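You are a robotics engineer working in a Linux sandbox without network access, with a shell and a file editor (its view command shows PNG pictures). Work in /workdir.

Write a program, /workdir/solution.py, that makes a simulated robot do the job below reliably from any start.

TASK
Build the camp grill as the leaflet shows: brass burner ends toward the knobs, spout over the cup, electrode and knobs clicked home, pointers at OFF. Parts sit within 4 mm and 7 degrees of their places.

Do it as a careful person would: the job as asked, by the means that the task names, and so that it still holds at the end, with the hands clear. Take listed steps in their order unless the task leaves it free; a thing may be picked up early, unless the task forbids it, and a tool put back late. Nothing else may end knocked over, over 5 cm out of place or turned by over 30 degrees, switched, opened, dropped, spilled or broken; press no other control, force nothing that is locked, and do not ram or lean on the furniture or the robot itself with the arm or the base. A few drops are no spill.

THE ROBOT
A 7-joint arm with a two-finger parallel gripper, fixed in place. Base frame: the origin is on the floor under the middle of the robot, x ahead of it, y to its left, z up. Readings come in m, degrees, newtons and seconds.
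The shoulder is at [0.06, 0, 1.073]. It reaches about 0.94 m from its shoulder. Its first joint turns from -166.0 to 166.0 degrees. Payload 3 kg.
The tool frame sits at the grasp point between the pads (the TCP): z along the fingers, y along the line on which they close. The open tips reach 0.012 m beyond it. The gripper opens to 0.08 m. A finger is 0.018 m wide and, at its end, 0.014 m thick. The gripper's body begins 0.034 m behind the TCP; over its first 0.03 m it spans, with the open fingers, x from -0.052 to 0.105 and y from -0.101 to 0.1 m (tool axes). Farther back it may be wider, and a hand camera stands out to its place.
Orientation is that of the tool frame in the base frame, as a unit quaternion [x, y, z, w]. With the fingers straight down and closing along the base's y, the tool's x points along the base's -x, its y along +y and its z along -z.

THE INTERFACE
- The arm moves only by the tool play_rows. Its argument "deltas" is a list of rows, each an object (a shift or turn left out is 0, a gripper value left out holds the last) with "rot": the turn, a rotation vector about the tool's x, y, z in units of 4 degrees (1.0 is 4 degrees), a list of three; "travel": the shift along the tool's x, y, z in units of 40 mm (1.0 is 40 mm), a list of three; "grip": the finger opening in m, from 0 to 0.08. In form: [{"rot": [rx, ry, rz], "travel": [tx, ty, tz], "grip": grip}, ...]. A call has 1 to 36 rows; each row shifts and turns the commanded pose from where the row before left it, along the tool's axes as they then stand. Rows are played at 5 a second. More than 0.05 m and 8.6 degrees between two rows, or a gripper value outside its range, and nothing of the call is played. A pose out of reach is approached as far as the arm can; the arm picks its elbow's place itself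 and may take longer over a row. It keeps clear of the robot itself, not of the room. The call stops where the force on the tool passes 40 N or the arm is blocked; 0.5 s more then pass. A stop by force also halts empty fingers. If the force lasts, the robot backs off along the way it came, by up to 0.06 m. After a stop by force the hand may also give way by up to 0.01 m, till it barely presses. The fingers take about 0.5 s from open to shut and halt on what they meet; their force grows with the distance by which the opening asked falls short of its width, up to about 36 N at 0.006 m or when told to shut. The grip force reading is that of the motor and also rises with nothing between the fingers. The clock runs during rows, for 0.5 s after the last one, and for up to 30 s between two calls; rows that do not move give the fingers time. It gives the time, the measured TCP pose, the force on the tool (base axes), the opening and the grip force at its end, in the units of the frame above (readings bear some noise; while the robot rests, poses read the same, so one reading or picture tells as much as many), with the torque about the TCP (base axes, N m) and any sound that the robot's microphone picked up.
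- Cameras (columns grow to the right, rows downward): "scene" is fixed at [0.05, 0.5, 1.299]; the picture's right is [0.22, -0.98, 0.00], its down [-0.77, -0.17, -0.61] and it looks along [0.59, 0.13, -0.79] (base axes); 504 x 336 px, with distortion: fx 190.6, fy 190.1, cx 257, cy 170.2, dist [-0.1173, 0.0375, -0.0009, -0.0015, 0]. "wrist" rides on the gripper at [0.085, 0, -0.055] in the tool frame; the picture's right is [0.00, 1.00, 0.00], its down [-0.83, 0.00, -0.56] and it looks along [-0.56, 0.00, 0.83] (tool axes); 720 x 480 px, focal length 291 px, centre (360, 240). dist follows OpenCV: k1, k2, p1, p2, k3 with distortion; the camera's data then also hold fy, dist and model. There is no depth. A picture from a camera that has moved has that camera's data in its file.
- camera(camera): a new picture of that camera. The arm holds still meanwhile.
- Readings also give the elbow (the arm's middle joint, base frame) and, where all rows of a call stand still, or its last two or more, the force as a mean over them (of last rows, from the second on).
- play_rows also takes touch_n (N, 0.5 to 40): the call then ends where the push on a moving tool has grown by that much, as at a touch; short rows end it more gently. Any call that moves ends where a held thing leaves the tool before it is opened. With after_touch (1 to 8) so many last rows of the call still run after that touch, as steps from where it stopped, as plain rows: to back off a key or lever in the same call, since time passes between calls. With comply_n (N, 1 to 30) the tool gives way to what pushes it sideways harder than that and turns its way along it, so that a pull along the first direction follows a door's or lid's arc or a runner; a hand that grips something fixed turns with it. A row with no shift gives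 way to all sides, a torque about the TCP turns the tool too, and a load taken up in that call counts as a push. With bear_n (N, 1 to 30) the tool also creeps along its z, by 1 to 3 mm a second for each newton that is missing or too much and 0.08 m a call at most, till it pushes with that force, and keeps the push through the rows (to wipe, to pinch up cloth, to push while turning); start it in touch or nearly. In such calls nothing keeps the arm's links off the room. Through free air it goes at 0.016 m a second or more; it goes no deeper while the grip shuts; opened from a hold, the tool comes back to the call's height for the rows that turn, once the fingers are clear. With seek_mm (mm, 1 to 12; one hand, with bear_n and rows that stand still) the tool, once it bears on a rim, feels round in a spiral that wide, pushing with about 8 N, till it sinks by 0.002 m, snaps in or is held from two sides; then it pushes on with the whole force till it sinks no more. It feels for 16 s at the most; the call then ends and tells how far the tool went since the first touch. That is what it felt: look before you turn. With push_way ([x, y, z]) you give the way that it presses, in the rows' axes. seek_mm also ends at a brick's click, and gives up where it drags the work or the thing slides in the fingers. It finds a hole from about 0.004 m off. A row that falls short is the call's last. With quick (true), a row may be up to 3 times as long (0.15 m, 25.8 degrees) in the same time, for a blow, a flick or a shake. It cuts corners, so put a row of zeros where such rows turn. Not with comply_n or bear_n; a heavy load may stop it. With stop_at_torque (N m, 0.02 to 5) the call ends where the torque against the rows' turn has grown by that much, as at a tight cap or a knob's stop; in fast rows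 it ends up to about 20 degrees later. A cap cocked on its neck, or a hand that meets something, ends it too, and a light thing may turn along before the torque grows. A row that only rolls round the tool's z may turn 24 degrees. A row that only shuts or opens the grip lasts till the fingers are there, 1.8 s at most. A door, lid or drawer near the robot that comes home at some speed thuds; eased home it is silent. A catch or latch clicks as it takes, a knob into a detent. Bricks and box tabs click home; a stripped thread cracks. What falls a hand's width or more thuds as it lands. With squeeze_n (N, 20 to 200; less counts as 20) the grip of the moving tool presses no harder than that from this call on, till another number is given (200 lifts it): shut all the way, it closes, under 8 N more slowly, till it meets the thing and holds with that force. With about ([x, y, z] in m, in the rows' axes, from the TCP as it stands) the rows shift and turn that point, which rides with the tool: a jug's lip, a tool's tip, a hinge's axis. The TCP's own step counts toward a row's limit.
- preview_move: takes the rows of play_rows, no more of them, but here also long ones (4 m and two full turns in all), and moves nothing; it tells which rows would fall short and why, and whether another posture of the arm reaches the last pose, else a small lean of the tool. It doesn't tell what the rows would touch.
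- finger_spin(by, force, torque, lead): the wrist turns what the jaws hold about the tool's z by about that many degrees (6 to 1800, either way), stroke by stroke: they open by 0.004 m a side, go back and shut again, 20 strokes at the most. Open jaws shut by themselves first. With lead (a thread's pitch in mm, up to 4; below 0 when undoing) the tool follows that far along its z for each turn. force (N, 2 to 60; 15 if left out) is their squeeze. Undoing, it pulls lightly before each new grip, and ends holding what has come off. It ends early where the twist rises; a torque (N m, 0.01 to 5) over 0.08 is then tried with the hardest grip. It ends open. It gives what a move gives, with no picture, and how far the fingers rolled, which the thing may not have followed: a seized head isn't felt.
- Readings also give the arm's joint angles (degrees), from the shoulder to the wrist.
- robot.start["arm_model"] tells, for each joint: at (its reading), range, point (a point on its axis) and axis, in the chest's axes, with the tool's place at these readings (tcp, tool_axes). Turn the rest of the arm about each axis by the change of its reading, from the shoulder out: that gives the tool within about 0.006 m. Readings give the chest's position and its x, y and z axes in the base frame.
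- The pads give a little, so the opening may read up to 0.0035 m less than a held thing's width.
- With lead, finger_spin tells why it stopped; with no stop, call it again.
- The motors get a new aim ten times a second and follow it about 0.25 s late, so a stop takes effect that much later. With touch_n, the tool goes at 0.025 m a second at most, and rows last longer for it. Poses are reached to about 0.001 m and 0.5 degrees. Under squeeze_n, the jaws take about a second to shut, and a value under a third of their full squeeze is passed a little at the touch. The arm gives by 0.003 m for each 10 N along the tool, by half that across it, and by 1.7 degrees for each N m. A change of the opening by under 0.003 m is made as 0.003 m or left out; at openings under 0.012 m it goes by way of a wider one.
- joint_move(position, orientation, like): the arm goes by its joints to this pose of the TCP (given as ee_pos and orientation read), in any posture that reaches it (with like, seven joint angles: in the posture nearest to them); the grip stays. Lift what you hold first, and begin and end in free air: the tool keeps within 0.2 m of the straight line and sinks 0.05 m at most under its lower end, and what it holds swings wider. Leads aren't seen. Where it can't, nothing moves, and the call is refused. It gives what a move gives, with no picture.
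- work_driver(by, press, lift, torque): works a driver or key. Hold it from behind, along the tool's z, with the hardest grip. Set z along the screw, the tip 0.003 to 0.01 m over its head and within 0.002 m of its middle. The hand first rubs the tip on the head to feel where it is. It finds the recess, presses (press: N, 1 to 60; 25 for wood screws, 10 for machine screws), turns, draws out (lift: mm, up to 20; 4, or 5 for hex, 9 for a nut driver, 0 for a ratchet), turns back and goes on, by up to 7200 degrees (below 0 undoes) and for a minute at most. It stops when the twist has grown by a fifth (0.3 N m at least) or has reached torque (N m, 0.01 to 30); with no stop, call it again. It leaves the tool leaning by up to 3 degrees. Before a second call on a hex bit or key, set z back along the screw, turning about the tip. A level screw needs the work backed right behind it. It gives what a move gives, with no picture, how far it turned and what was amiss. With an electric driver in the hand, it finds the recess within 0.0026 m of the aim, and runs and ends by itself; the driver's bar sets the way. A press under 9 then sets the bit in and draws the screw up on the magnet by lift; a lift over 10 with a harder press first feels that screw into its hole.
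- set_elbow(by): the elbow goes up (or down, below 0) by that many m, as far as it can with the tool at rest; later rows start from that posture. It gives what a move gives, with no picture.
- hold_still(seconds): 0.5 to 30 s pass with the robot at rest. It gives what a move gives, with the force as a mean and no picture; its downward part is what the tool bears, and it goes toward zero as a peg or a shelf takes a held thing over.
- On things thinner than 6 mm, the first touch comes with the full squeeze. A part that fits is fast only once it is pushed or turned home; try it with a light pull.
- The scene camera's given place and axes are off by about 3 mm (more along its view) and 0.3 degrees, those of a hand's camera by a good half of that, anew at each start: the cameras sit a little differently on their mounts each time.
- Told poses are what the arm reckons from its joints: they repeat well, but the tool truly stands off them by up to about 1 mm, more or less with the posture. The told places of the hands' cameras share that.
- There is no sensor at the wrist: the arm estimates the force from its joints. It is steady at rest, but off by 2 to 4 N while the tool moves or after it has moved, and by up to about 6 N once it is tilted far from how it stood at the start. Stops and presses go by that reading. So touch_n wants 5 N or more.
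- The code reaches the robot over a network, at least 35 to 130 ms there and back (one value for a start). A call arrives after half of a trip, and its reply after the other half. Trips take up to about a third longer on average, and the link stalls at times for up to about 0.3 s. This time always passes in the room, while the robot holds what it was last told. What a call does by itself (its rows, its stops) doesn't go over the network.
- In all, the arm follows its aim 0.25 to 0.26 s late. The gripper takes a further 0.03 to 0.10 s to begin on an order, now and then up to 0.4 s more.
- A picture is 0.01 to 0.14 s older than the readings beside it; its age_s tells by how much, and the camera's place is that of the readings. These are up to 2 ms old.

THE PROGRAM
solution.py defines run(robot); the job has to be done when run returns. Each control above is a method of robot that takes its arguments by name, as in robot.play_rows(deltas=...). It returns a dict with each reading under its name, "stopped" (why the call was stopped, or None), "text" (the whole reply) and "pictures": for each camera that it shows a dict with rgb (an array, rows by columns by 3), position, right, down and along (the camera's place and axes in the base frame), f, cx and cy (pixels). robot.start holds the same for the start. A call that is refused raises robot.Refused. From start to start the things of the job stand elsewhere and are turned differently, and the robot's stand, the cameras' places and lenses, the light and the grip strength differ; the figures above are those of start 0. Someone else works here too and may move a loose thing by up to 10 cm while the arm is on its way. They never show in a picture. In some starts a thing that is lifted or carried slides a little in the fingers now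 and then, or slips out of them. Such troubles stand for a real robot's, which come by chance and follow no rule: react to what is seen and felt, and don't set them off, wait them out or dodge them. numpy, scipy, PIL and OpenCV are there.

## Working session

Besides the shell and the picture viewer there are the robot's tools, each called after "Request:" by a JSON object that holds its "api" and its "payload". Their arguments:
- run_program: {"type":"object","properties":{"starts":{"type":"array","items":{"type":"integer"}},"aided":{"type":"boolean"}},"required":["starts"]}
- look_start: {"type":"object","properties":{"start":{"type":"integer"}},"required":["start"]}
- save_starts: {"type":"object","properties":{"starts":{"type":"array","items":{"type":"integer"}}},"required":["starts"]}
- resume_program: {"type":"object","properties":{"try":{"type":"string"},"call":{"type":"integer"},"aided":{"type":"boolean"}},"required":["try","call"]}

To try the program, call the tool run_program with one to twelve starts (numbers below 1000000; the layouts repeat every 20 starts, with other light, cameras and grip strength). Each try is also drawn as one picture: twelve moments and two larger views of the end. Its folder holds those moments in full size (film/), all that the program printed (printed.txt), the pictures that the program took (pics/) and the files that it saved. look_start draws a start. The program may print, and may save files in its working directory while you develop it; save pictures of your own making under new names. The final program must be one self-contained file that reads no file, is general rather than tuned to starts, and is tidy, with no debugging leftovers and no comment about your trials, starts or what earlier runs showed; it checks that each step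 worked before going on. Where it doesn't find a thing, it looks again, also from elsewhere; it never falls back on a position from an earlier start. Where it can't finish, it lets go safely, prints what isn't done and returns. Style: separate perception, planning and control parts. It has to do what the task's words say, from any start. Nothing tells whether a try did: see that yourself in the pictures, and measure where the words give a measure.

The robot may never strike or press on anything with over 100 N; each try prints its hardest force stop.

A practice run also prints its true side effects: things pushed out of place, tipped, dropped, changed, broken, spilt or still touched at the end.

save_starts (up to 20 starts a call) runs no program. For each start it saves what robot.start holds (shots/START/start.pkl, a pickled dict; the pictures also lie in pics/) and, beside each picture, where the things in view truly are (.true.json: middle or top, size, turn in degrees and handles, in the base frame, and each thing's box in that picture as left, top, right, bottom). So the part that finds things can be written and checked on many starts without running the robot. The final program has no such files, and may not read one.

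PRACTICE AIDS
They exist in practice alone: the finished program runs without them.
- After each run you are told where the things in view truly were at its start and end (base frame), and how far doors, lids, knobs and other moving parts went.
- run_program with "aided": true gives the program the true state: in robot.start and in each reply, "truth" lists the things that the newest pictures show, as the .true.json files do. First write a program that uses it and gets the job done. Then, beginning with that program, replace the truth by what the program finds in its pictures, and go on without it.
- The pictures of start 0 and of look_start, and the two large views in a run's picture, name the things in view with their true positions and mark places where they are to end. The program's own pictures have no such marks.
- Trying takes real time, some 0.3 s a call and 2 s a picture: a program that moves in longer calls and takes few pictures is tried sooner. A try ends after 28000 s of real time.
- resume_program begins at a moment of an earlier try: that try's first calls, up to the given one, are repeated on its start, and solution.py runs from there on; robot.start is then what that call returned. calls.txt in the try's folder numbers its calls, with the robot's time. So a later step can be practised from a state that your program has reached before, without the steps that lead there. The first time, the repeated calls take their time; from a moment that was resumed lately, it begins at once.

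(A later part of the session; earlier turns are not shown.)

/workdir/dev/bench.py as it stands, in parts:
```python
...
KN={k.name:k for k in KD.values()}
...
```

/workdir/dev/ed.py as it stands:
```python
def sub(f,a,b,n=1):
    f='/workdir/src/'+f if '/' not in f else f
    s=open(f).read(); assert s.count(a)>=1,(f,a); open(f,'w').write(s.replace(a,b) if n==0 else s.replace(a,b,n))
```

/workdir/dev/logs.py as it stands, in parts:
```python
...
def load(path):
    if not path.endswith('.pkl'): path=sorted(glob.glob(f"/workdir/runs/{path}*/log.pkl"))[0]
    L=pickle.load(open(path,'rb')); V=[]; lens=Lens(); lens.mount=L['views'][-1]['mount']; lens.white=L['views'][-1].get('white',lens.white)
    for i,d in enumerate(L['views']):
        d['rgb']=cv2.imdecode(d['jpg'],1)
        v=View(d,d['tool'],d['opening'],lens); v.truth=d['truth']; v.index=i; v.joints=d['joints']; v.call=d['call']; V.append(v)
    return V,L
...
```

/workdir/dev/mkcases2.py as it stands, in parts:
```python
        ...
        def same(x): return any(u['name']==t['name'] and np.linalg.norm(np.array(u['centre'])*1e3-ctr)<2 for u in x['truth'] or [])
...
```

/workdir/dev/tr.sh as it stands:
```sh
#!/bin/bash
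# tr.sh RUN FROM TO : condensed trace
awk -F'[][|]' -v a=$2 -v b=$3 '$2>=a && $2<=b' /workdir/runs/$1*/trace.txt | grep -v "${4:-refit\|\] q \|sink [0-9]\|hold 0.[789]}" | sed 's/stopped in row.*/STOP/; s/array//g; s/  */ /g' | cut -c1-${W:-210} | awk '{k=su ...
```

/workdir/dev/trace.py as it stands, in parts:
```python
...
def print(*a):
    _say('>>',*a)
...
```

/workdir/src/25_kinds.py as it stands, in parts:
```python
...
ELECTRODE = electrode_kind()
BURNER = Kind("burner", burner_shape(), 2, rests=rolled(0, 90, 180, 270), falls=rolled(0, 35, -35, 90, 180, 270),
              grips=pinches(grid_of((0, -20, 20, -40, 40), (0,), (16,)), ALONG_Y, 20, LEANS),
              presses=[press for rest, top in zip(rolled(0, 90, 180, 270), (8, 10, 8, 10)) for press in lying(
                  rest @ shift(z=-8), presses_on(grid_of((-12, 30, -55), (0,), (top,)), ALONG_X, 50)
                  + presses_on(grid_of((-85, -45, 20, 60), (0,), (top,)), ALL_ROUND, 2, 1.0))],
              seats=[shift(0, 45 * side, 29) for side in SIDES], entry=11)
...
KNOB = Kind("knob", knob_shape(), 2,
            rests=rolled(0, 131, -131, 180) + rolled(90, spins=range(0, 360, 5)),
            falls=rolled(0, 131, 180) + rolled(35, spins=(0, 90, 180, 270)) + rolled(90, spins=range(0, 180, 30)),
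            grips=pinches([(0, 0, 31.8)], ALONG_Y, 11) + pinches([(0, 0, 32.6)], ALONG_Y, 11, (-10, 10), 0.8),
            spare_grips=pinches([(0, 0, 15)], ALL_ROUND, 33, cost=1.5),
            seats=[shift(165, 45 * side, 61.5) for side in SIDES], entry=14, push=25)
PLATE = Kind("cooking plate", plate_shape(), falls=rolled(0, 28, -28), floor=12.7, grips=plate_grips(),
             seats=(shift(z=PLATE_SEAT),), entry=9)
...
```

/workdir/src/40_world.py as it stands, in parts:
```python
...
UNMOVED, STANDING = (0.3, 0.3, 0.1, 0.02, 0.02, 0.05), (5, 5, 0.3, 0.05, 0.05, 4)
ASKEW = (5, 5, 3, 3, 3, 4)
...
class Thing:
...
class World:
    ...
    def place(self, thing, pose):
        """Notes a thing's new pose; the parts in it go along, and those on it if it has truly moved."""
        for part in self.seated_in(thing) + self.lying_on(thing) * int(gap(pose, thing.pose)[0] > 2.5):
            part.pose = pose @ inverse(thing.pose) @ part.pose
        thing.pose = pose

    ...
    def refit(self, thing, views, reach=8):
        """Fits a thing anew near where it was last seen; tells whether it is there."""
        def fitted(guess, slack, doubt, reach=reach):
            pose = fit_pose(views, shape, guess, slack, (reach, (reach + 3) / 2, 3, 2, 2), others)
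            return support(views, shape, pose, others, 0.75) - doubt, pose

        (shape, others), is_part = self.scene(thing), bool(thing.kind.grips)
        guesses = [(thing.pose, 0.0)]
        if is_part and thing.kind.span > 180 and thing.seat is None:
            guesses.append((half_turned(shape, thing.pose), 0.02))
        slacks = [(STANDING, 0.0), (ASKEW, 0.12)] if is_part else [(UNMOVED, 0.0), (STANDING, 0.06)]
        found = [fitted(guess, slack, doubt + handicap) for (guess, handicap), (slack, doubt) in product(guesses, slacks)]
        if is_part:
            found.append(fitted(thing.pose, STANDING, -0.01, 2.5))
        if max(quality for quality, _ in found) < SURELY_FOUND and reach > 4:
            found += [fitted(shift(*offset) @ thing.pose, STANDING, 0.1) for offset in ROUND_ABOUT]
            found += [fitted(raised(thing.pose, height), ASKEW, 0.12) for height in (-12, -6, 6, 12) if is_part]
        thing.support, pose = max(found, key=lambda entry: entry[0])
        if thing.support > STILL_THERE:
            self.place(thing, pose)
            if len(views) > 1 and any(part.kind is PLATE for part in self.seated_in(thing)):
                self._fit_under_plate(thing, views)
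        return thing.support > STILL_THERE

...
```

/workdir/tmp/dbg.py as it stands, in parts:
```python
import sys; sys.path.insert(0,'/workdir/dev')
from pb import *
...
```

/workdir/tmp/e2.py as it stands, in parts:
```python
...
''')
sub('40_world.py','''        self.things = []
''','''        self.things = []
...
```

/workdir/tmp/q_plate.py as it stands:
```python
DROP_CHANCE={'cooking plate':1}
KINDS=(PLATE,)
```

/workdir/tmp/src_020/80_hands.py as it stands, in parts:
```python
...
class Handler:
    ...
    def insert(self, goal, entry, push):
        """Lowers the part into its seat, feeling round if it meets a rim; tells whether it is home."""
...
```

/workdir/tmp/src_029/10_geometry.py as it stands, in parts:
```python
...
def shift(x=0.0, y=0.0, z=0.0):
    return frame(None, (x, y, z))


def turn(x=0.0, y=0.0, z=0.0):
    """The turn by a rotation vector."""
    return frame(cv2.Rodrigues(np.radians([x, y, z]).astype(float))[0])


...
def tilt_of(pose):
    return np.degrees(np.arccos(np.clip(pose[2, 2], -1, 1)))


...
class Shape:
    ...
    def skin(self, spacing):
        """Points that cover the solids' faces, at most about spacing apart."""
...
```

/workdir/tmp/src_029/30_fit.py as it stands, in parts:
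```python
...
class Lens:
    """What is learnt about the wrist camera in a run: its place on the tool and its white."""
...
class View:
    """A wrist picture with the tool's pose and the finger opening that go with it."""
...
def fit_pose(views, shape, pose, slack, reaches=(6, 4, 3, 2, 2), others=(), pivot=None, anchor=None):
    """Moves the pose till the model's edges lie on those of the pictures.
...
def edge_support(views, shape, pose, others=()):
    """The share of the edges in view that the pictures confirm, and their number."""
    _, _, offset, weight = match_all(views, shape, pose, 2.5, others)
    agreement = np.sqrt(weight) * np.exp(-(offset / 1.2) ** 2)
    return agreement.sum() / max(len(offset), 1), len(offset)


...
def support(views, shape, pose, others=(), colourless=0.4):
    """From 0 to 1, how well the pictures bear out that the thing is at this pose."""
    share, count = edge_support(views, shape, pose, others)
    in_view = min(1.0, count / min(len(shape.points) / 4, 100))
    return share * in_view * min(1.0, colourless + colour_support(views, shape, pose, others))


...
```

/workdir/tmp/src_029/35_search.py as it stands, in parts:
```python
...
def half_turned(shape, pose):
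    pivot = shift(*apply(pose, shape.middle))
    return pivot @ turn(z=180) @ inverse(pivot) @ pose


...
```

```bash
cd /workdir; F="refit [^c]\|\] q "; W=170 dev/tr.sh 035_start13 55 150 "$F" | head -30; echo;  W=170 dev/tr.sh 035_start5 55 160 "$F" | head -30;  echo;  W=170 dev/tr.sh 035_start7 55 190 "$F" | head -40
```

```text
[56|v12] hold 0.77 [0. 0. 0. 0. 0. 0.] o3.9 F [-0.3 0. -6.3]
[58|v12] DROP cooking plate 0.81 [395.3 388.8 893.9]
[60|v12] >> let go on purpose: cooking plate
[60|v12] RECOVER let go on purpose: cooking plate None [358.2 428.4 968.1] None
[76|v15] stray cooking plate [('0.74', ([335.6, 434.2, 802. ]), '52 30'), ('0.18', ([434.5, 313.1, 832.8]), '52 6'), ('-0.30', ([248.1, 328.8, 804.1]), '49 30')] TRUE [([
[89|v18] stray cooking plate [('0.72', ([335.5, 433.9, 802. ]), '52 30')] TRUE [([0.324, 0.442, 0.794], -128.0, 30)]
[89|v18] refit cooking plate 0.75 [ 0.2 0.1 -0. 0. 0. 0. ] z785.0
[89|v18] plan cooking plate ('3.2 o18.0 w4.0', ([-20., -86., 26.]), 'h-126', 'p30', None, ('firebox', 0, 0))
[94|v19] refit cooking plate 0.84 [-0.4 -0.2 0.1 0. -0. -0. ] z785.2
[94|v19] plan cooking plate ('3.2 o18.0 w4.0', ([-20., -86., 26.]), 'h-126', 'p30', None, ('firebox', 0, 0))
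[99|v20] refit cooking plate 0.81 [ 0.1 -0.1 0.1 0. -0. -0. ] z785.3
[99|v20] plan cooking plate ('3.2 o18.0 w4.0', ([-20., -86., 26.]), 'h-126', 'p30', None, ('firebox', 0, 0))
[102|v20] sink 6 err [-1.8 2.1 5.1] [0.2 0.1 0.3] F [0.5 0.6 0.7] None
[103|v20] sink -4 err [ 0.8 0.4 -1.8] [-0. 0. 0.1] F [-0.9 3.3 3.7] None
[106|v20] closed o3.9 F [1. 0.6 1. ]
[107|v20] swing 1 40.0 [ -0. -1.1 18.3 -10.3 -0.1 -0.1] o3.9 F [ 2.2 0.3 -2.5] None
[110|v21] hold 0.81 [0. 0. 0. 0. 0. 0.] o3.9 F [ 1.1 -0.6 -6.3]
[114|v22] hold 0.81 [0. 0. 0. 0. 0. 0.] o3.9 F [ 0.4 0.8 -5.6]
[116|v22] sink 19 err [ 0.2 0.3 18.7] [-0. -0.1 -0. ] F [ 0. 0.3 -5.5] None
[117|v22] swing 0 40.0 [-0.1 0.3 2.7 0.1 -0.1 0.2] o3.9 F [ 3.1 2.8 -4.3] None
[118|v22] sink -4 err [-0. -0.2 1.4] [ 0.2 0.1 -0.2] F [ 3.1 3.5 -6.4] STOP
[123|v23] refit cooking plate 0.80 [ 1.1 -0.2 0.6 0. 0. 0.1] z813.6
[135|v26] refit cooking plate 0.85 [-0.2 -0. -0.1 -0. 0. 0. ] z813.6
[135|v26] >> cooking plate in place
[135|v26] seat cooking plate [ 0.6 -0.3 0.5]
[147|v29] refit cooking plate 0.85 [ 0. -0. 0. -0. 0. -0.] z813.6
[147|v29] >> the grill is built
[147|v29] cpu 155

[56|v12] hold 0.64 [0. 0. 0. 0. 0. 0.] o4.2 F [ 1.2 -2.6 -3.7]
[58|v12] DROP cooking plate 0.37 [283.4 530.3 886.1]
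[60|v12] >> let go on purpose: cooking plate
[60|v12] RECOVER let go on purpose: cooking plate None [234. 508.8 960.4] None
[76|v15] stray cooking plate [('0.63', ([254.2, 532.4, 797.6]), '162 20'), ('-0.11', ([466. , 516. , 814.1]), '-60 145'), ('-0.16', ([399.7, 489.2, 828.5]), '-19 175')] T
[89|v18] stray cooking plate [('0.58', ([254.3, 532.3, 797.6]), '162 20')] TRUE [([0.249, 0.518, 0.8], -18.0, 20)]
[89|v18] refit cooking plate 0.63 [-0. 0. -0. 0. -0. 0.] z784.7
[89|v18] plan cooking plate ('1.3 o18.0 w4.0', ([ 0., 86., 26.]), 'h159', 'p20', None, ('firebox', 0, 0))
[93|v19] refit cooking plate 0.76 [ 0.3 -0.3 0.1 -0. 0. -0. ] z784.6
[93|v19] plan cooking plate ('1.3 o18.0 w4.0', ([ 0., 86., 26.]), 'h159', 'p20', None, ('firebox', 0, 0))
[97|v20] refit cooking plate 0.68 [-0. -0.1 0.1 -0.1 0. 0.1] z784.7
[97|v20] plan cooking plate ('1.3 o18.0 w4.0', ([ 0., 86., 26.]), 'h159', 'p20', None, ('firebox', 0, 0))
[100|v20] sink 6 err [-0.2 0.9 5.4] [ 0. -0.1 -0. ] F [ 1. -2.5 2.1] None
[101|v20] sink -4 err [-0.5 -0.1 -2.2] [ 0. 0. -0.] F [-0.3 -1.5 7.1] None
[104|v20] >> the fingers missed the cooking plate
[104|v20] RECOVER the fingers missed the cooking plate None [218.5 448.1 819.9] None
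[120|v23] refit cooking plate 0.57 [-0.2 -8.1 0.4 -0.2 0. 0.9] z783.9
[120|v23] plan cooking plate ('1.3 o18.0 w4.0', ([ 0., 86., 26.]), 'h160', 'p20', None, ('firebox', 0, 0))
[124|v24] refit cooking plate 0.73 [-0.2 -0.1 0. -0. -0. 0.1] z783.9
[124|v24] plan cooking plate ('1.3 o18.0 w4.0', ([ 0., 86., 26.]), 'h160', 'p20', None, ('firebox', 0, 0))
[128|v25] refit cooking plate 0.69 [ 0. 0.2 0.3 -0. -0. -0. ] z784.3
[128|v25] plan cooking plate ('1.3 o18.0 w4.0', ([ 0., 86., 26.]), 'h160', 'p20', None, ('firebox', 0, 0))
[131|v25] sink 6 err [0.8 0.9 5.8] [0.2 0.1 0.1] F [ 0.5 -0.5 2.6] None
[132|v25] sink -4 err [-1.2 0.6 -2.8] [0.3 0.2 0.1] F [ 2.6 -0.7 5. ] None
[135|v25] >> the fingers missed the cooking plate
[135|v25] RECOVER the fingers missed the cooking plate None [221.6 455.8 819.2] None
[151|v28] refit cooking plate 0.67 [ 0.2 -2.5 0. -0. -0.1 0.3] z783.8
[151|v28] plan cooking plate ('1.3 o18.0 w4.0', ([ 0., 86., 26.]), 'h160', 'p20', None, ('firebox', 0, 0))
[155|v29] refit cooking plate 0.75 [ 0.1 0.1 -0.2 0. -0. 0.1] z783.6
[155|v29] plan cooking plate ('1.3 o18.0 w4.0', ([ 0., 86., 26.]), 'h161', 'p20', None, ('firebox', 0, 0))

[55|v12] hold 0.75 [0. 0. 0. 0. 0. 0.] o3.9 F [ 1.1 0.8 -4.8]
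[56|v12] DROP cooking plate 0.00 [354.3 600.8 834.8]
[58|v12] >> let go on purpose: cooking plate
[58|v12] RECOVER let go on purpose: cooking plate None [333.1 552. 909.4] None
[74|v15] stray cooking plate [('0.32', ([264.5, 555.5, 777.2]), '33 8'), ('-0.12', ([440.1, 388.8, 853.6]), '-51 151')] TRUE [([0.295, 0.549, 0.775], -57.0, 9)]
[87|v18] stray cooking plate [('0.78', ([294.9, 549.3, 774.5]), '-57 9')] TRUE [([0.295, 0.549, 0.775], -57.0, 9)]
[87|v18] refit cooking plate 0.83 [ 0. 0. -0.1 0. -0. -0. ] z758.3
[87|v18] plan cooking plate ('1.4 o18.0 w4.0', ([-20., -86., 26.]), 'h123', 'p9', None, ('firebox', 0, 0))
[91|v19] refit cooking plate 0.81 [-0.2 -0.2 -0. 0. 0. -0.1] z758.3
[91|v19] plan cooking plate ('1.4 o18.0 w4.0', ([-20., -86., 26.]), 'h123', 'p9', None, ('firebox', 0, 0))
[95|v20] refit cooking plate 0.78 [ 0.3 0.1 0.1 0.1 0. -0. ] z758.5
[95|v20] plan cooking plate ('1.4 o18.0 w4.0', ([-20., -86., 26.]), 'h123', 'p8', None, ('firebox', 0, 0))
[98|v20] sink 6 err [1. 0.3 5.9] [-0.2 -0. 0.1] F [1.2 1.4 0.6] None
[99|v20] sink -4 err [-0.1 -0.4 -3.9] [ 0. -0.2 -0.4] F [0.2 1.6 1.1] None
[102|v20] closed o3.9 F [2.3 0.7 2.5]
[103|v20] >> a part slipped from the fingers
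[103|v20] RECOVER a part slipped from the fingers None [238.1 538.9 846.1] STOP
[119|v23] stray cooking plate [('0.79', ([308.9, 561.7, 771.9]), '123 8'), ('-0.17', ([240.6, 469.1, 788.7]), '-18 166')] TRUE [([0.295, 0.553, 0.775], -57.0, 8)]
[132|v26] stray cooking plate [('0.74', ([308.7, 561.5, 772. ]), '123 8')] TRUE [([0.295, 0.553, 0.775], -57.0, 8)]
[132|v26] refit cooking plate 0.80 [-0. -0.3 -0.1 0. 0. -0. ] z758.2
[132|v26] plan cooking plate ('1.1 o18.0 w4.0', ([ 0., 86., 26.]), 'h123', 'p8', None, ('firebox', 0, 0))
[136|v27] refit cooking plate 0.77 [ 0.1 0.4 -0.3 0. -0. -0.1] z758.0
[136|v27] plan cooking plate ('1.1 o18.0 w4.0', ([ 0., 86., 26.]), 'h123', 'p8', None, ('firebox', 0, 0))
[140|v28] refit cooking plate 0.71 [-0.3 -0.1 0.2 -0. -0. -0.1] z758.2
[140|v28] plan cooking plate ('1.1 o18.0 w4.0', ([ 0., 86., 26.]), 'h122', 'p8', None, ('firebox', 0, 0))
[143|v28] sink 6 err [1.1 0.6 5.9] [-0.1 0.2 0.1] F [1.4 2.3 2. ] None
[144|v28] sink -4 err [-0.5 0.7 -3.8] [ 0. 0.1 -0.3] F [1. 1.3 1.8] None
[147|v28] >> the fingers missed the cooking plate
[147|v28] RECOVER the fingers missed the cooking plate None [231.1 513.1 793.8] None
[163|v31] refit cooking plate 0.84 [ 0.3 -0.1 0.1 0. 0.1 0.2] z758.3
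[163|v31] plan cooking plate ('1.1 o18.0 w4.0', ([ 0., 86., 26.]), 'h123', 'p8', None, ('firebox', 0, 0))
[167|v32] refit cooking plate 0.76 [ 0.2 -0. -0.4 -0. -0. -0.2] z757.9
[167|v32] plan cooking plate ('1.1 o18.0 w4.0', ([ 0., 86., 26.]), 'h122', 'p8', None, ('firebox', 0, 0))
[171|v33] refit cooking plate 0.72 [-0.2 -0.1 0.1 -0. -0. -0.1] z758.0
[171|v33] plan cooking plate ('1.1 o18.0 w4.0', ([ 0., 86., 26.]), 'h122', 'p8', None, ('firebox', 0, 0))
[174|v33] sink 6 err [0.8 0.9 5.9] [0. 0.1 0. ] F [1.2 1.4 1.6] None
[175|v33] sink -4 err [-0.5 -0.2 -3.4] [-0.3 0. 0. ] F [0.7 2.2 2.1] None
[178|v33] >> the fingers missed the cooking plate
[178|v33] RECOVER the fingers missed the cooking plate None [231.2 512.6 793.9] None
```

```bash
cd /workdir; cat src/35_search.py; grep -n "def support" -B32 -A22 src/30_fit.py
```

```text
# ----------------------------------------------------------------------------
# Perception: searching a stretch of the table for a thing
# ----------------------------------------------------------------------------

class Overview:
    """Views laid flat on level planes over a square, to try a model at all its places at once."""

    DIRECTIONS = 18

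    def __init__(self, views, centre, half_width, cell):
        self.views, self.cell = views, cell
        self.count = 2 * int(half_width / cell)
        self.corner = np.array(centre[:2]) - (self.count - 1) / 2 * cell
        self.masks = [self._clear_pixels(view) for view in views]
        self.layers = {}

    @staticmethod
    def _clear_pixels(view):
        mask = np.zeros(view.rgb.shape[:2], np.float32)
        mask[3:-16, 3:-3] = 1
        for shape, pose in view.riders:
            for corners in shape.corners:
                outline = cv2.convexHull(view.project(apply(view.tool @ pose, corners)).astype(np.int32))
                cv2.fillConvexPoly(mask, outline, 0)
        return cv2.erode(mask, np.ones((5, 5))) * view.fresh

    def _flat(self, view, image, height, fineness):
        """The image on the level plane, with fineness pixels to a cell."""
        size = self.cell / fineness
        origin = self.corner - (self.cell - size) / 2
        plane = inverse(view.camera)[:3] @ [[size, 0, origin[0]], [0, size, origin[1]], [0, 0, height], [0, 0, 1]]
        lens = np.array([[view.focal, 0, view.centre[0]], [0, view.focal, view.centre[1]], [0, 0, 1]])
        flat = cv2.warpPerspective(image, lens @ plane, (self.count * fineness,) * 2,
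                                   flags=cv2.INTER_LINEAR | cv2.WARP_INVERSE_MAP)
        if image.ndim == 2:
            steps = np.arange(self.count * fineness)
            flat *= plane[2, 0] * steps + plane[2, 1] * steps[:, None] + plane[2, 2] > 40
        return flat

    def _edges(self, view, height):
        """Edge strength, from 0 to 1, as a complex number at twice the edge's angle."""
        flat = np.sqrt(self._flat(view, view.image, height, 2) + 10)
        dx, dy = (cv2.Sobel(flat, cv2.CV_32F, *order, scale=0.125) for order in ((1, 0), (0, 1)))
        xx, yy, xy = (cv2.transform(a * b, np.ones((1, 3))) for a, b in ((dx, dx), (dy, dy), (dx, dy)))
        vector = np.dstack([yy - xx, -2 * xy]) / (xx + yy + 0.15)[..., None]
        vector = cv2.resize(cv2.GaussianBlur(vector, (0, 0), 1.0), (self.count,) * 2, interpolation=cv2.INTER_AREA)
        return vector[..., 0] + 1j * vector[..., 1]

    def layer(self, colour, height):
        """The map of a colour, or of the edges where colour is None, over all views."""
        if (colour, height) not in self.layers:
            total, weights = np.zeros((self.count,) * 2, np.float32), 0.02
            for view, mask in zip(self.views, self.masks):
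                weight = self._flat(view, mask, height, 1)
                if not weight.any():
                    continue
                if colour is None:
                    found = self._edges(view, height)
                else:
                    found = view.lens.likeness(self._flat(view, view.image, height, 1) / view.gain, colour)
                total, weights = total + weight * found, weights + weight
            self.layers[colour, height] = (total / weights).astype(np.float32 if colour else np.complex64)
        return self.layers[colour, height]

    def _facing(self, colour, height, angle):
        """The same map, with only the edges that run at this angle."""
        step = 0 if colour else round(angle / np.pi * self.DIRECTIONS) % self.DIRECTIONS
        if (colour, height, step) not in self.layers:
            facing = self.layer(colour, height) * np.exp(-2j * np.pi * step / self.DIRECTIONS)
            self.layers[colour, height, step] = facing.real.astype(np.float32)
        return self.layers[colour, height, step]

    def _probes(self, shape, rest, number):
        """What a thing at rest shows from above: (colour, point, edge angle, weight)."""
        eye = apply(inverse(rest), (0, 0, 1e4))
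        points, tangents = shape.edges_from(eye)
        tangents = tangents @ rest[:3, :3].T
        keep = (np.abs(tangents[:, 2]) < 0.75) & ~shape.hides(eye, points)
        keep[:len(shape.fine)] &= ~shape.fine
        chosen = np.flatnonzero(keep)[::keep.sum() // number + 1]
        probes = [(None, apply(rest, points[k]), np.arctan2(tangents[k, 1], tangents[k, 0]), 2 / len(chosen))
                  for k in chosen]
        spots = shape.spots_from(eye)
        return probes + [(colour, point, 0.0, 1 / len(points) / len(spots))
                         for colour, points in spots.items() for point in apply(rest, points)]

    def _yaws(self, points, span):
        radius = np.linalg.norm(points[:, :2], axis=1).max() / self.cell
        return np.linspace(0, span, int(np.radians(span) * radius / 1.5) + 4, endpoint=False)

    @staticmethod
    def _peaks(score, number):
        rows, columns = np.nonzero(score >= cv2.dilate(score, np.ones((7, 7))))
        order = np.argsort(-score[rows, columns])[:number]
        return zip(rows[order], columns[order])

    def likely_poses(self, shape, rest, span, number):
        """The best few poses of a thing that lies as in rest, turned by up to span."""
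        probes, count = self._probes(shape, rest, 120), self.count
        points = np.array([probe[1] for probe in probes])
        heights = [int(4 * round(z / 4)) for z in points[:, 2]]
        best, best_yaw = np.full((count, count), -1.0, np.float32), np.zeros((count, count))
        for yaw in self._yaws(points, span):
            score = np.zeros((count, count), np.float32)
            cells = np.round(apply(turn(z=yaw), points)[:, :2] / self.cell).astype(int)
            for (colour, _, angle, weight), (dx, dy), height in zip(probes, cells, heights):
                found = self._facing(colour, height, angle + np.radians(yaw))
                target = score[max(0, -dy):count - max(0, dy), max(0, -dx):count - max(0, dx)]
                target += np.float32(weight) * found[max(0, dy):count + min(0, dy), max(0, dx):count + min(0, dx)]
            best_yaw[score > best] = yaw
            best = np.maximum(best, score)
        return [planar(*(self.corner + self.cell * np.array([x, y])), 0, best_yaw[y, x]) @ rest
                for y, x in self._peaks(best, number)]

    def _score(self, probes, poses, yaw):
        """How well the maps bear out the probes at each of the poses."""
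        score, levels = np.zeros(len(poses), np.float32), np.arange(TABLE_TOP, TABLE_TOP + 160, 4)
        to_cells = np.diag([1 / self.cell, 1 / self.cell, 1 / 4, 1]) @ shift(*-self.corner, -TABLE_TOP)
        poses = np.float32(np.ascontiguousarray((to_cells @ poses)[:, :3].transpose(1, 2, 0)))
        for colour, point, angle, weight in probes:
            if colour not in self.layers:
                self.layers[colour] = np.array([self.layer(colour, height) for height in levels])
            x, y, z = (np.float32([*point, 1]) @ poses + 0.5).astype(np.int32)
            found = self.layers[colour].ravel().take((z * self.count + y) * self.count + x, mode="clip")
            score += np.float32(weight) * (found if colour else (found * np.complex64(np.exp(-2j * (angle + yaw)))).real)
        return score

    def fallen_poses(self, shape, rest, span, relief, settles, number):
        """The same for a thing that has come down on whatever stands there: (score, pose)."""
        rest = shift(*-apply(rest, shape.middle)) @ rest
        probes, (feet, spacing) = self._probes(shape, rest, 60), underside(shape, rest)
        spots = self.corner + self.cell * grid_of(*[np.arange(self.count)] * 2)[:, ::-1]
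        best, best_poses = np.full(len(spots), -1.0, np.float32), np.zeros((len(spots), 4, 4))
        for yaw in self._yaws(feet, span):
            poses = relief.dropped(spots, apply(turn(z=yaw), feet), spacing, settles) @ turn(z=yaw)
            score = self._score(probes, poses, np.radians(yaw))
            best_poses[score > best] = poses[score > best]
            best = np.maximum(best, score)
        cells = [y * self.count + x for y, x in self._peaks(best.reshape(self.count, -1), number)]
        return [(best[cell], best_poses[cell] @ rest) for cell in cells]


def underside(shape, rest):
    """Points a little within the outline on the underside of a thing at rest, and half their spacing."""
    size = np.ptp(apply(rest, shape.hull), axis=0)[:2]
    spacing = np.clip(np.sqrt(size.prod() / 50), 6, 24)
    points = apply(rest, shape.skin(spacing / 2))
    points[:, :2] *= np.clip(1 - (spacing + 3) / size, 0.05, 1)
    points = points[np.argsort(points[:, 2])]
    return points[np.unique(np.round(points[:, :2] / spacing), axis=0, return_index=True)[1]], int(spacing / 2)


RESTING, FALLEN = (6, 6, 0.1, 0.1, 0.1, 4), (6, 6, 6, 8, 8, 8)


def merit(find):
    return find[0]


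def overlap(shape, a, b):
    """Whether a thing at pose b would have its middle within one at pose a."""
    middle = apply(inverse(a) @ b, shape.middle)
    return bool(((middle > shape.hull.min(0) - 4) & (middle < shape.hull.max(0) + 4)).all())


def half_turned(shape, pose):
    pivot = shift(*apply(pose, shape.middle))
    return pivot @ turn(z=180) @ inverse(pivot) @ pose


def crowded(shape, pose, others):
    """Whether a thing at this pose would reach well into one of the others."""
    points = apply(pose, shape.points - np.clip(shape.points - shape.middle, -2.5, 2.5))
    return sum(other.holds(apply(inverse(place), points), -0.3) for other, place in others) > 0.17


def distinct(shape, finds):
    """The finds, which are pairs of a merit and a pose, best first and each place once."""
    kept = []
    for find in sorted(finds, key=merit, reverse=True):
        if np.isfinite(find[0]) and not any(overlap(shape, better, find[1]) for _, better in kept):
            kept.append(find)
    return kept


def ranked(views, kind, guesses, others, reach=4):
    """The guesses fitted to the views, with their support."""
    poses = [fit_pose(views, kind.shape, guess, RESTING, (reach, 4, 3, 2), others) for guess in guesses]
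    return distinct(kind.shape, [(support(views, kind.shape, pose, others), pose) for pose in poses
                                 if not crowded(kind.shape, pose, others)])


def candidates(overview, kind, rests, others, number=6):
    """Where in the overview a thing of this kind may be, lying as in one of the rests."""
    guesses = [pose for rest in rests for pose in overview.likely_poses(kind.shape, rest, kind.span, number)]
    if kind.span > 180:
        guesses += [half_turned(kind.shape, pose) for pose in guesses]
    return ranked(overview.views, kind, guesses, others, 2 * overview.cell)


def look_alikes(shape):
    """Turns and shifts, in a thing's own frame, after which it fills nearly the same space."""
    size, middle = np.ptp(shape.hull, axis=0), shift(*shape.skin(4).mean(0))
    jumps = [frame(matrix) for matrix in Rotation.create_group("O").as_matrix()
             if (np.abs(np.abs(matrix) @ size - size) < 0.45 * size).all()]
    for axis, side in product(np.eye(3), SIDES):
        radius = np.linalg.norm(size * (1 - axis)) / 2
        jumps += [turn(*side * axis * angle) for angle in (22, 45, 67, 112, 135, 157) if angle * radius < 1100 or radius < 15]
        jumps += [turn(*side * axis * 400 / radius)] * int(radius > 50)
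        jumps += [shift(*side * axis * way) for way in (5, 12, 24, 40) if way < max(6, size @ axis / 4)]
    return [middle @ jump @ inverse(middle) for jump in jumps]


def weighed(views, shape, guess, others):
    """A guess at a fallen thing, fitted, after its evidence: the edges it explains, less those it lacks."""
    pose = fit_pose(views, shape, guess, FALLEN, (6, 4, 2.5), others)
    share, count = edge_support(views, shape, pose, others)
    evidence = count * (share * min(1.0, 0.6 + colour_support(views, shape, pose, others)) - 0.4)
    return -np.inf if count < 40 or crowded(shape, pose, others) else evidence, pose


def make_out(views, shape, guess, others):
    """Climbs from a guess by way of look-alikes to the pose with the most evidence: (evidence, pose)."""
    best, jumps = weighed(views, shape, guess, others), look_alikes(shape)
    for _ in range(4):
        last, best = best, max([best, *(weighed(views, shape, best[1] @ jump, others) for jump in jumps)], key=merit)
        if best[0] < last[0] + 0.05 * abs(last[0]) or np.isinf(best[0]):
            break
    return best


def resting_on(floor, shape, pose):
    """The pose, with the thing's middle over the origin and its lowest point at the height floor."""
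    return shift(*-apply(pose, shape.middle)[:2], floor - apply(pose, shape.hull)[:, 2].min()) @ pose
159-    """Moves the pose till the model's edges lie on those of the pictures.
160-
161-    slack tells, for the six freedoms of the frame pivot, how far the thing is likely off anchor.
162-    """
163-    anchor = pose if anchor is None else anchor
164-    pivot = shift(*apply(anchor, shape.middle)) if pivot is None else pivot
165-    for reach in reaches:
166-        points, slope, offset, weight = match_all(views, shape, pose, reach, others)
167-        home = to_twist(inverse(pivot) @ anchor @ inverse(pose) @ pivot)
168-        step = robust_solve(by_twist(points, slope, pivot), offset, weight, slack, home, 0.5 * reach)
169-        pose = pivot @ from_twist(step) @ inverse(pivot) @ pose
170-    return pose
171-
172-
173-def edge_support(views, shape, pose, others=()):
174-    """The share of the edges in view that the pictures confirm, and their number."""
175-    _, _, offset, weight = match_all(views, shape, pose, 2.5, others)
176-    agreement = np.sqrt(weight) * np.exp(-(offset / 1.2) ** 2)
177-    return agreement.sum() / max(len(offset), 1), len(offset)
178-
179-
180-def colour_support(views, shape, pose, others=()):
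181-    """How well the least matching of the model's colours in view is confirmed."""
182-    found = {}
183-    for view in views:
184-        for colour, facing in shape.spots_from(apply(inverse(pose), view.camera[:3, 3])).items():
185-            shown = apply(pose, facing)[view.shows(apply(pose, facing), others)]
186-            if len(shown):
187-                found.setdefault(colour, []).extend(view.lens.likeness(view.colours(shown), colour))
188-    return min((np.mean(values) for values in found.values()), default=0.0 if shape.paints else 1.0)
189-
190-
191:def support(views, shape, pose, others=(), colourless=0.4):
192-    """From 0 to 1, how well the pictures bear out that the thing is at this pose."""
193-    share, count = edge_support(views, shape, pose, others)
194-    in_view = min(1.0, count / min(len(shape.points) / 4, 100))
195-    return share * in_view * min(1.0, colourless + colour_support(views, shape, pose, others))
196-
197-
198-def calibrate(views, shape, pose):
199-    """Finds the camera's place on the tool from views of a thing that stands on the table."""
200-    lens, count = views[0].lens, len(views)
201-    anchor = planar(*pose[:2, 3], TABLE_TOP, yaw_of(pose))
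202-    told, cameras = [view.tool for view in views], [view.camera for view in views]
203-    for reach in (10, 8, 8, 6, 6, 5, 4, 3, 3, 2, 2, 2):
204-        play = (0.1, 0.1, 0.1, 0.02, 0.02, 0.02) if reach > 5 else (0.4, 0.4, 0.4, 0.05, 0.05, 0.05)
205-        slack = np.r_[20, 20, 0.3, 0.05, 0.05, 5, 3, 3, 3, 0.4, 0.4, 0.4, np.tile(play, count)]
206-        equations = []
207-        for number, view in enumerate(views):
208-            points, slope, offset, weight = match_edges(view, shape, pose, reach)
209-            by_camera = -by_twist(points, slope, view.camera)
210-            by_view = np.kron(np.eye(count)[number], by_camera)
211-            equations.append((np.c_[by_twist(points, slope, pose), by_camera, by_view], offset, weight))
212-        home = [inverse(pose) @ anchor, inverse(lens.mount) @ NOMINAL_MOUNT]
213-        home += [inverse(camera) @ tool @ lens.mount for camera, tool in zip(cameras, told)]
```

```bash
cd /workdir/dev; export OMP_NUM_THREADS=1; cat data.py | head -40; grep -n "middle" ../src/10_geometry.py ../src/20_models.py | head; cat > ../tmp/flip.py <<'E'
import sys; sys.path.insert(0,'/workdir/dev')
from bench import *
print(PLATE.shape.skin(4).mean(0),PLATE.shape.middle,BURNER.shape.skin(4).mean(0),BURNER.shape.middle,KNOB.shape.skin(4).mean(0),KNOB.shape.middle)
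def one(f):
    L=pickle.load(open(f,'rb')); lens=Lens(); lens.mount=L['views'][-1]['mount']; lens.white=L['views'][-1]['white']; out=[]
    first=next(d['world'] for d in L['views'] if any(k=='cooking plate' for k,p,s in d.get('world',[])))
    for i,d in enumerate(L['views']):
        w=d.get('world') if i>10 else first
        T=[Thing(KN[k],p,s) for k,p,s in w or []]; t=[x for x in T if x.kind is PLATE]
        if not t or 'load' in d or (i>10 and i%2): continue
        t=t[0]; d['rgb']=cv2.imdecode(d['jpg'],1); v=View(d,d['tool'],d['opening'],lens); O=[(x.kind.shape,x.pose) for x in T if x is not t]
        s,c=edge_support([v],PLATE.shape,t.pose,O)
        if c<100: continue
        p=fit_pose([v],PLATE.shape,t.pose,STANDING,(3,2,2),O)
        e=[(lambda s,c:c*(s-.4))(*edge_support([v],PLATE.shape,q,O)) for q in (p,p@turn(z=180))]
        out.append('%s%.0f'%('s' if t.seat is not None else '' if i>10 else 'f',e[0]-e[1]))
    return f.split('/')[-2]+' '+' '.join(out)
cv2.setNumThreads(1)
with mp.Pool(2) as P:
    for s in P.imap(one,sorted(glob.glob('/workdir/runs/030*/log.pkl'))+sorted(glob.glob('/workdir/runs/035_start13/log.pkl'))): print(s)
E
python3 ../tmp/flip.py
```

```text
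from logs import *; import tools
KD={'camp grill firebox':FIREBOX,'burner tube':BURNER,'flame shield':SHIELD,'long wind guard':LONG_GUARD,'short wind guard':SHORT_GUARD,'small grease cup':CUP,'small cooking plate':PLATE,'camp grill knob':KNOB,'white spark electrode':ELECTRODE,'camp grill leaflet':LEAFLET,'burner tray':BURNER_TRAY,'camp grill plate tray':PLATE_TRAY}
SH={n:k.shape for n,k in KD.items()}
def tpose(t):
    n=t['name']; c=np.array(t['centre'])*1e3; z=t['foot_top_z'][0]*1e3
    p=planar(c[0],c[1],z,t['yaw'])
    if 'firebox' in n: return p@shift(-27,17.7,0)
    if 'cooking' in n: return p@shift(0,8,0)
    if 'electrode' in n and t['tilt']>45: return planar(c[0],c[1],z+6.5,t['yaw'])@turn(x=90)@shift(z=-22)
    return p
def truth_of(V):
    T={}
    for v in V:
        for t in v.truth: T[(t['name'],tuple(np.round(t['centre'],2)))]=t
    return [(t['name'],tpose(t)) for t in T.values()]
def surveys(cal=True):
    C=pickle.load(open('/workdir/tmp/cal.pkl','rb'))
    for d,(m,p) in C.items():
        V,L=load('/workdir/'+d+'/log.pkl')
        g=grid_of(np.arange(-200,950,15),np.arange(-200,950,15),[740]); r=np.hypot(g[:,0]-60,g[:,1]); az=np.degrees(np.arctan2(g[:,1],g[:,0]-60))
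        V[0].lens.white=table_white(V[:6],g[(r>400)&(r<750)&(az>5)&(az<85)])
        if cal: V[0].lens.mount=m
        yield d[5:],V,truth_of(V)
def layout(s):
    T={}
    for k in (s,s+20,s+40):
        for f in glob.glob(f'/workdir/shots/{k}/pics/*.true.json'):
            J=json.load(open(f)); J=J if isinstance(J,list) else J.get('things',J)
            for t in J: T[(t['name'],tuple(np.round(t['centre'],2)))]=t
    W=World(); W.things=[Thing(KD[t['name']],tpose(t)) for t in T.values() if t['name'] in KD]
    for k in (PLATE_TRAY,BURNER_TRAY):
        if W.one(k) and W.one(k).pose[:2,1]@W.one(k).pose[:2,3]<0: W.one(k).pose=W.one(k).pose@turn(z=180)
    return W
def layout_full(s):
    W=layout(s)
    def away(p): return p if p[:2,1]@p[:2,3]>0 else p@turn(z=180)
    if not W.one(PLATE_TRAY): W.things.append(Thing(PLATE_TRAY,away(W.one(LONG_GUARD).pose)@shift(0,-142,-4)))
    if not W.one(BURNER_TRAY):
        g=max((away(g.pose) for g in W.all(SHORT_GUARD)),key=lambda p:p[:2,1]@p[:2,3]); W.things.append(Thing(BURNER_TRAY,g@shift(20,-142,-4)))
    return W
../src/10_geometry.py:166:    def middle(self):
../src/10_geometry.py:195:        nearest = np.clip(rays @ (self.middle - eye) / spans ** 2, 0, 1)[:, None] * rays + eye - self.middle
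../src/10_geometry.py:196:        if not (np.linalg.norm(nearest, axis=1) < np.linalg.norm(self.hull - self.middle, axis=1).max() + 1).any():
../src/20_models.py:2:# Models: each thing has its origin in the middle of its underside
../src/20_models.py:112:        middle = x + end * (guard_length / 2 - 18)
../src/20_models.py:113:        shape.block((middle - 6, middle + 6), (y + 2.2 * side, y + 5 * side), (TRAY_FLOOR, 22))
[-0.05  1.6  13.83] [ 0.  -8.1 15. ] [-1.07  0.03  7.99] [-0.15  0.    8.  ] [-0.18 -0.03 10.89] [ 0.    0.   14.05]
030_start100 f19 f20 f12 f15 f7 f10 f6 f11 6 12 19 12 16 17 22 4 4 11 16 s26 s13 s10 s2 s20 s18
030_start102 f15 f11 f1 f6 14 9 14 2 11 13 11 8 8 s10 s15 s8 s4 s7 s19 s17
030_start104 f4 f24 f21 f8 f-1 f0 f1 f12 11 8 14 15 18 12 20 20 18 s11 s14 s10 s8 s19 s15
030_start105 f10 f23 f16 f15 f8 f12 f11 f17 25 14 18 13 26 4 7 12 11 s15 s14 s11 s8 s21 s19
030_start110 f19 f19 f13 f16 f4 f14 f3 f14 8 15 25 16 12 12 21 26 5 4 6 s9 s15 s9 s8 s22 s20
030_start114 f0 f17 f12 f9 f-0 f4 f5 f12 9 7 19 8 3 3 7 s14 s14 s9 s6 s15 s14
030_start116 f4 f24 f19 f13 f9 f14 f10 f16 11 13 16 7 3 11 4 s19 s8 s9 s7 s17 s21
030_start119 f-0 f16 f12 f6 f5 f7 f3 f13 4 12 12 6 2 5 1 s17 s12 s9 s6 s17 s15
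030_start138 f11 f22 f17 f17 f7 f2 f2 f11 27 6 6 10 1 s25 s14 s10 s12 s4 s20 s17
035_start13 f8 f17 f15 f9 f5 f0 f-2 f8 -11 s-10 s-17 s-21
```

```bash
cd /workdir/dev; export OMP_NUM_THREADS=1; python3 - <<'E'
import sys; sys.path.insert(0,'/workdir/dev')
from ed import sub
sub('35_search.py','''def crowded(shape, pose, others):''','''def by_its_spout(views, pose, others):
    """The plate's pose or its half turn. Little but the spout tells them apart, so all else is kept the same."""
    def evidence(candidate):
        share, count = edge_support(views, PLATE.shape, candidate, others)
        return count * (share - 0.4)

    turned = pose @ turn(z=180)
    return turned if evidence(turned) > evidence(pose) + 6 else pose


def crowded(shape, pose, others):''')
sub('40_world.py','''        if is_part and thing.kind.span > 180 and thing.seat is None:
''','''        if thing.kind in (ELECTRODE, BURNER, KNOB) and thing.seat is None:
''')
sub('40_world.py','''            self.place(thing, pose)
            if len(views) > 1''','''            self.place(thing, by_its_spout(views, pose, others) if thing.kind is PLATE else pose)
            if len(views) > 1''')
E
cd ..; python3 dev/build.py dev/spy.py dev/trace.py tmp/q_plate.py dev/drop.py; grep -n "def knob_shape" -A22 src/20_models.py; grep -n "def burner_shape" -A22 src/20_models.py;  grep -n "def electrode_shape" -A16 src/20_models.py
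```

```text
195:def knob_shape():
196-    """The orange pointer lies along -x."""
197-    shape = Shape(1.5)
198-    shape.rod((0, 0, 1.7), (0, 0, 14.3), 16.6)
199-    shape.rod((0, 0, 0), (0, 0, 18.2), 15.4, outline=False)
200-    for height, radius in ((0.2, 5.3), (0.2, 15.6), (1.7, 16.65), (13.8, 16.7), (18.1, 15.85)):
201-        shape.circle((0, 0, height), radius)
202-    shape.block((-15.2, 15.2), (-5.3, 5.3), (18, 28.1))
203-    shape.rectangle((-15.3, 15.3), (-5.5, 5.5), 28.2)
204-    shape.rectangle((-15.2, -1.8), (-2.05, 2.05), 29.4)
205-    for x, y in grid_of((-14.8, 14.8), (-4.9, 4.9)):
206-        shape.rod((x, y, 18.5), (x, y, 27.5), 0.5)
207-    shape.paint("orange", (-13, -9, -5), (0,), (29.4,))
208-    shape.paint("dark", (3, 8, 13), (0,), (29,))
209-    shape.paint("dark", (-7, 0, 7), (-11, 11), (0, 18.4))
210-    shape.paint("dark", (-9, 0, 9), (-5.3, 5.3), (23,))
211-    shape.paints.append(("dark", ring_points((0, 0, 8), UP, 16.6, 12)[0]))
212-    return shape
213-
214-
215-def plate_shape():
216-    """The spout points along -y; the origin is level with the ends of the four pins."""
217-    shape = Shape(4)
149:def burner_shape():
150-    """The brass end points along x."""
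151-    shape = Shape(4)
152-    shape.solid([(x + end * inset, side * (10 - inset), z) for x, end in ((-100, 1), (74.8, -1)) for side in SIDES
153-                 for inset, z in ((0, 0), (0, 13.5), (2, 16))])
154-    for height in (0.8, 15.2):
155-        shape.rectangle((-98.8, 74), (-8.8, 8.8), height)
156-    shape.spacing = 2
157-    shape.rod((75, 0, 8), (99.7, 0, 8), 7.4)
158-    shape.circle((99.7, 0, 8), 7.3, (1, 0, 0))
159-    for x, y in grid_of(61.7 - 7.015 * np.arange(23), (-4, 4)):
160-        shape.circle((x, y, 16), 1.25, fine=True)
161-    shape.paints.append(("brass", np.vstack([ring_points((x, 0, 8), (1, 0, 0), 7.4, 8)[0] for x in (81, 87, 93)])))
162-    shape.paint("steel", (-85, -45, -5, 35, 65), (0,), (16,))
163-    return shape
164-
165-
166-def shield_shape():
167-    """A sheet bent to a roof with two lips."""
168-    shape = Shape(4)
169-    outer = [(-20, 0), (-20, 10), (0, 19), (20, 10), (20, 0)]
170-    inner = [(-18.4, 0), (-18.4, 9), (0, 17.3), (18.4, 9), (18.4, 0)]
171-    for k in range(4):
135:def electrode_shape():
136-    """The thick pin points down."""
137-    shape = Shape(1.5)
138-    shape.rod((0, 0, 0), (0, 0, 9.5), 2.4)
139-    shape.rod((0, 0, 9.5), (0, 0, 36), 6.5)
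140-    shape.rod((0, 0, 36), (0, 0, 44), 1.0)
141-    shape.circle((0, 0, 0.2), 2.3)
142-    shape.circle((0, 0, 9.6), 6.3)
143-    shape.circle((0, 0, 36.3), 6.3)
144-    shape.paints.append(("white", np.vstack([ring_points((0, 0, z), UP, 6.5, 12)[0] for z in (15, 23, 31)])))
145-    shape.paint("white", (-3, 3), (-3, 3), (37,))
146-    return shape
147-
148-
149-def burner_shape():
150-    """The brass end points along x."""
151-    shape = Shape(4)
```

```bash
cd /workdir/dev; export OMP_NUM_THREADS=1; cat > ../tmp/flip2.py <<'E'
import sys; sys.path.insert(0,'/workdir/dev')
from bench import *
def one(f):
    L=pickle.load(open(f,'rb')); lens=Lens(); lens.mount=L['views'][-1]['mount']; lens.white=L['views'][-1]['white']; out=[]
    V=L['views']
    for i,d in enumerate(V[:-1]):
        if 'load' in d or 'load' not in V[i+1] or V[i+1]['load'][0] not in ('electrode','knob','burner'): continue
        kind=KN[V[i+1]['load'][0]]; T=[Thing(KN[k],p,s) for k,p,s in d['world']]
        t=min((x for x in T if x.kind is kind),key=lambda x:np.linalg.norm(x.middle-d['tool'][:3,3]))
        if kind is ELECTRODE and tilt_of(t.pose)<45: continue
        vs=[]
        for e in V[i-1:i+1]:
            e['rgb']=cv2.imdecode(e['jpg'],1); vs.append(View(e,e['tool'],e['opening'],lens))
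        O=[(x.kind.shape,x.pose) for x in T if x is not t]
        q=[max(support(vs,kind.shape,fit_pose(vs,kind.shape,g,sl,(8,5.5,3,2,2),O),O,.75)-dd for sl,dd in ((STANDING,0),(ASKEW,.12))) for g in (t.pose,half_turned(kind.shape,t.pose))]
        out.append('%s %.2f/%.2f'%(kind.name[0],*q))
    return f.split('/')[-2]+' '+' '.join(out)
cv2.setNumThreads(1)
with mp.Pool(2) as P:
    for s in P.imap(one,sorted(glob.glob('/workdir/runs/030*/log.pkl')+glob.glob('/workdir/runs/029*/log.pkl'))): print(s)
E
python3 ../tmp/flip2.py
```

```text
029_start101 e 0.79/0.70 b 0.83/0.29 b 0.80/0.34 k 0.74/0.52 k 0.72/0.50
029_start103 b 0.80/0.31 b 0.80/0.39 k 0.74/0.50 k 0.73/0.49
029_start106 b 0.83/0.40 b 0.83/0.29 k 0.68/0.46 k 0.68/0.46
029_start107 e 0.80/0.70 b 0.79/0.29 b 0.81/0.33 b 0.81/0.39 k 0.72/0.50 k 0.55/0.50 k 0.69/0.40 k 0.68/0.45
029_start108 b 0.77/0.28 b 0.77/0.29 k 0.68/0.46 k 0.69/0.47
029_start109 k 0.76/0.51 e 0.79/0.73 e 0.80/0.71 b 0.81/0.29 b 0.80/0.27 k 0.72/0.50 k 0.73/0.50
029_start111 k 0.74/0.50 e 0.79/0.65 b 0.84/0.28 b 0.83/0.33 k 0.73/0.51 k 0.74/0.52
029_start112 b 0.80/0.38 b 0.82/0.29 k 0.76/0.52 k 0.74/0.50
029_start113 b 0.84/0.37 b 0.84/0.30 k 0.78/0.53 k 0.79/0.54
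029_start115 e 0.77/0.63 b 0.78/0.28 b 0.77/0.28 b 0.77/0.27 k 0.71/0.48 k 0.69/0.47
029_start117 b 0.83/0.28 b 0.45/0.27 k 0.73/0.50 k 0.66/0.47
029_start118 b 0.78/0.29 b 0.76/0.40 k 0.74/0.51 k 0.73/0.50
030_start100 k 0.75/0.50 e 0.83/0.71 e 0.74/0.63 b 0.80/0.31 b 0.80/0.38 k 0.74/0.50 k 0.76/0.50
030_start102 e 0.76/0.74 e 0.83/0.75 b 0.83/0.27 b 0.82/0.31 k 0.75/0.51 k 0.74/0.52
030_start104 e 0.74/0.67 e 0.85/0.67 b 0.79/0.29 b 0.79/0.31 k 0.74/0.50 k 0.75/0.51
030_start105 e 0.76/0.71 e 0.85/0.74 b 0.80/0.31 b 0.80/0.31 k 0.78/0.53 k 0.78/0.53
030_start110 k 0.74/0.50 e 0.84/0.75 e 0.84/0.69 b 0.81/0.39 b 0.83/0.33 k 0.73/0.51 k 0.77/0.52
030_start114 e 0.77/0.65 b 0.83/0.27 b 0.81/0.27 k 0.68/0.46 k 0.67/0.46
030_start116 e 0.78/0.69 b 0.45/0.29 b 0.78/0.23 k 0.75/0.51 k 0.74/0.51
030_start119 e 0.81/0.67 b 0.81/0.28 b 0.80/0.37 k 0.69/0.46 k 0.69/0.47
030_start138 b 0.83/0.36 b 0.83/0.31 k 0.74/0.50 k 0.77/0.52
```

```bash
cd /workdir/dev; export OMP_NUM_THREADS=1; cat > ../tmp/flip3.py <<'E'
import sys; sys.path.insert(0,'/workdir/dev')
from bench import *
def one(f):
    L=pickle.load(open(f,'rb')); lens=Lens(); lens.mount=L['views'][-1]['mount']; lens.white=L['views'][-1]['white']; out=[]
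    V=L['views']; kind=ELECTRODE
    for i,d in enumerate(V[:-1]):
        if 'load' in d or 'load' not in V[i+1] or V[i+1]['load'][0]!='electrode': continue
        T=[Thing(KN[k],p,s) for k,p,s in d['world']]
        t=min((x for x in T if x.kind is kind),key=lambda x:np.linalg.norm(x.middle-d['tool'][:3,3]))
        vs=[]
        for e in V[i-1:i+1]:
            e['rgb']=cv2.imdecode(e['jpg'],1); vs.append(View(e,e['tool'],e['opening'],lens))
        O=[(x.kind.shape,x.pose) for x in T if x is not t]; r=[]
        for W in (vs[:1],vs):
            p=fit_pose(W,kind.shape,t.pose,STANDING,(3,2,2),O); F=shift(z=45.5)@turn(y=180)
            q=fit_pose(W,kind.shape,p@F,STANDING,(3,2,2),O)
            ev=lambda x:(lambda s,c:c*(s-.4))(*edge_support(W,kind.shape,x,O))
            r.append('%.0f,%.0f'%(ev(p)-ev(p@F),ev(q@F)-ev(q)))
        out.append('LS'[int(tilt_of(t.pose)<45)]+' '+' '.join(r))
    return f.split('/')[-2]+' '+' | '.join(out)
cv2.setNumThreads(1)
with mp.Pool(2) as P:
    for s in P.imap(one,sorted(glob.glob('/workdir/runs/030*/log.pkl')+glob.glob('/workdir/runs/029*/log.pkl'))): print(s)
E
python3 ../tmp/flip3.py
```

```text
029_start101 L 4,2 18,12 | S 8,8 33,32
029_start103 S 8,6 19,14
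029_start106 S 12,12 28,19
029_start107 L 11,8 24,1 | S 10,9 20,19
029_start108 S 15,15 24,23
029_start109 L 10,5 19,8 | L 15,4 28,8 | S 11,11 19,19
029_start111 L 11,7 23,15 | S 9,8 15,15
029_start112 S 15,12 20,17
029_start113 S 11,8 22,16
029_start115 L 20,11 30,16 | S 12,10 24,18
029_start117 S 12,10 22,15
029_start118 S 9,8 21,17
030_start100 L 14,11 24,15 | L 14,8 22,10 | S 11,9 22,18
030_start102 L 4,-3 6,1 | L 13,7 23,11 | S 16,15 31,29
030_start104 L 12,6 15,5 | L 15,9 26,21 | S 15,13 26,25
030_start105 L 12,-0 16,5 | L 16,9 26,15 | S 10,9 19,16
030_start110 L 12,0 22,7 | L 14,11 29,16 | S 13,13 30,30
030_start114 L 15,1 25,8 | S 12,11 15,28
030_start116 L 12,6 17,4 | S 8,9 18,15
030_start119 L 19,8 31,14 | S 6,5 14,21
030_start138 S 14,16 25,27
```

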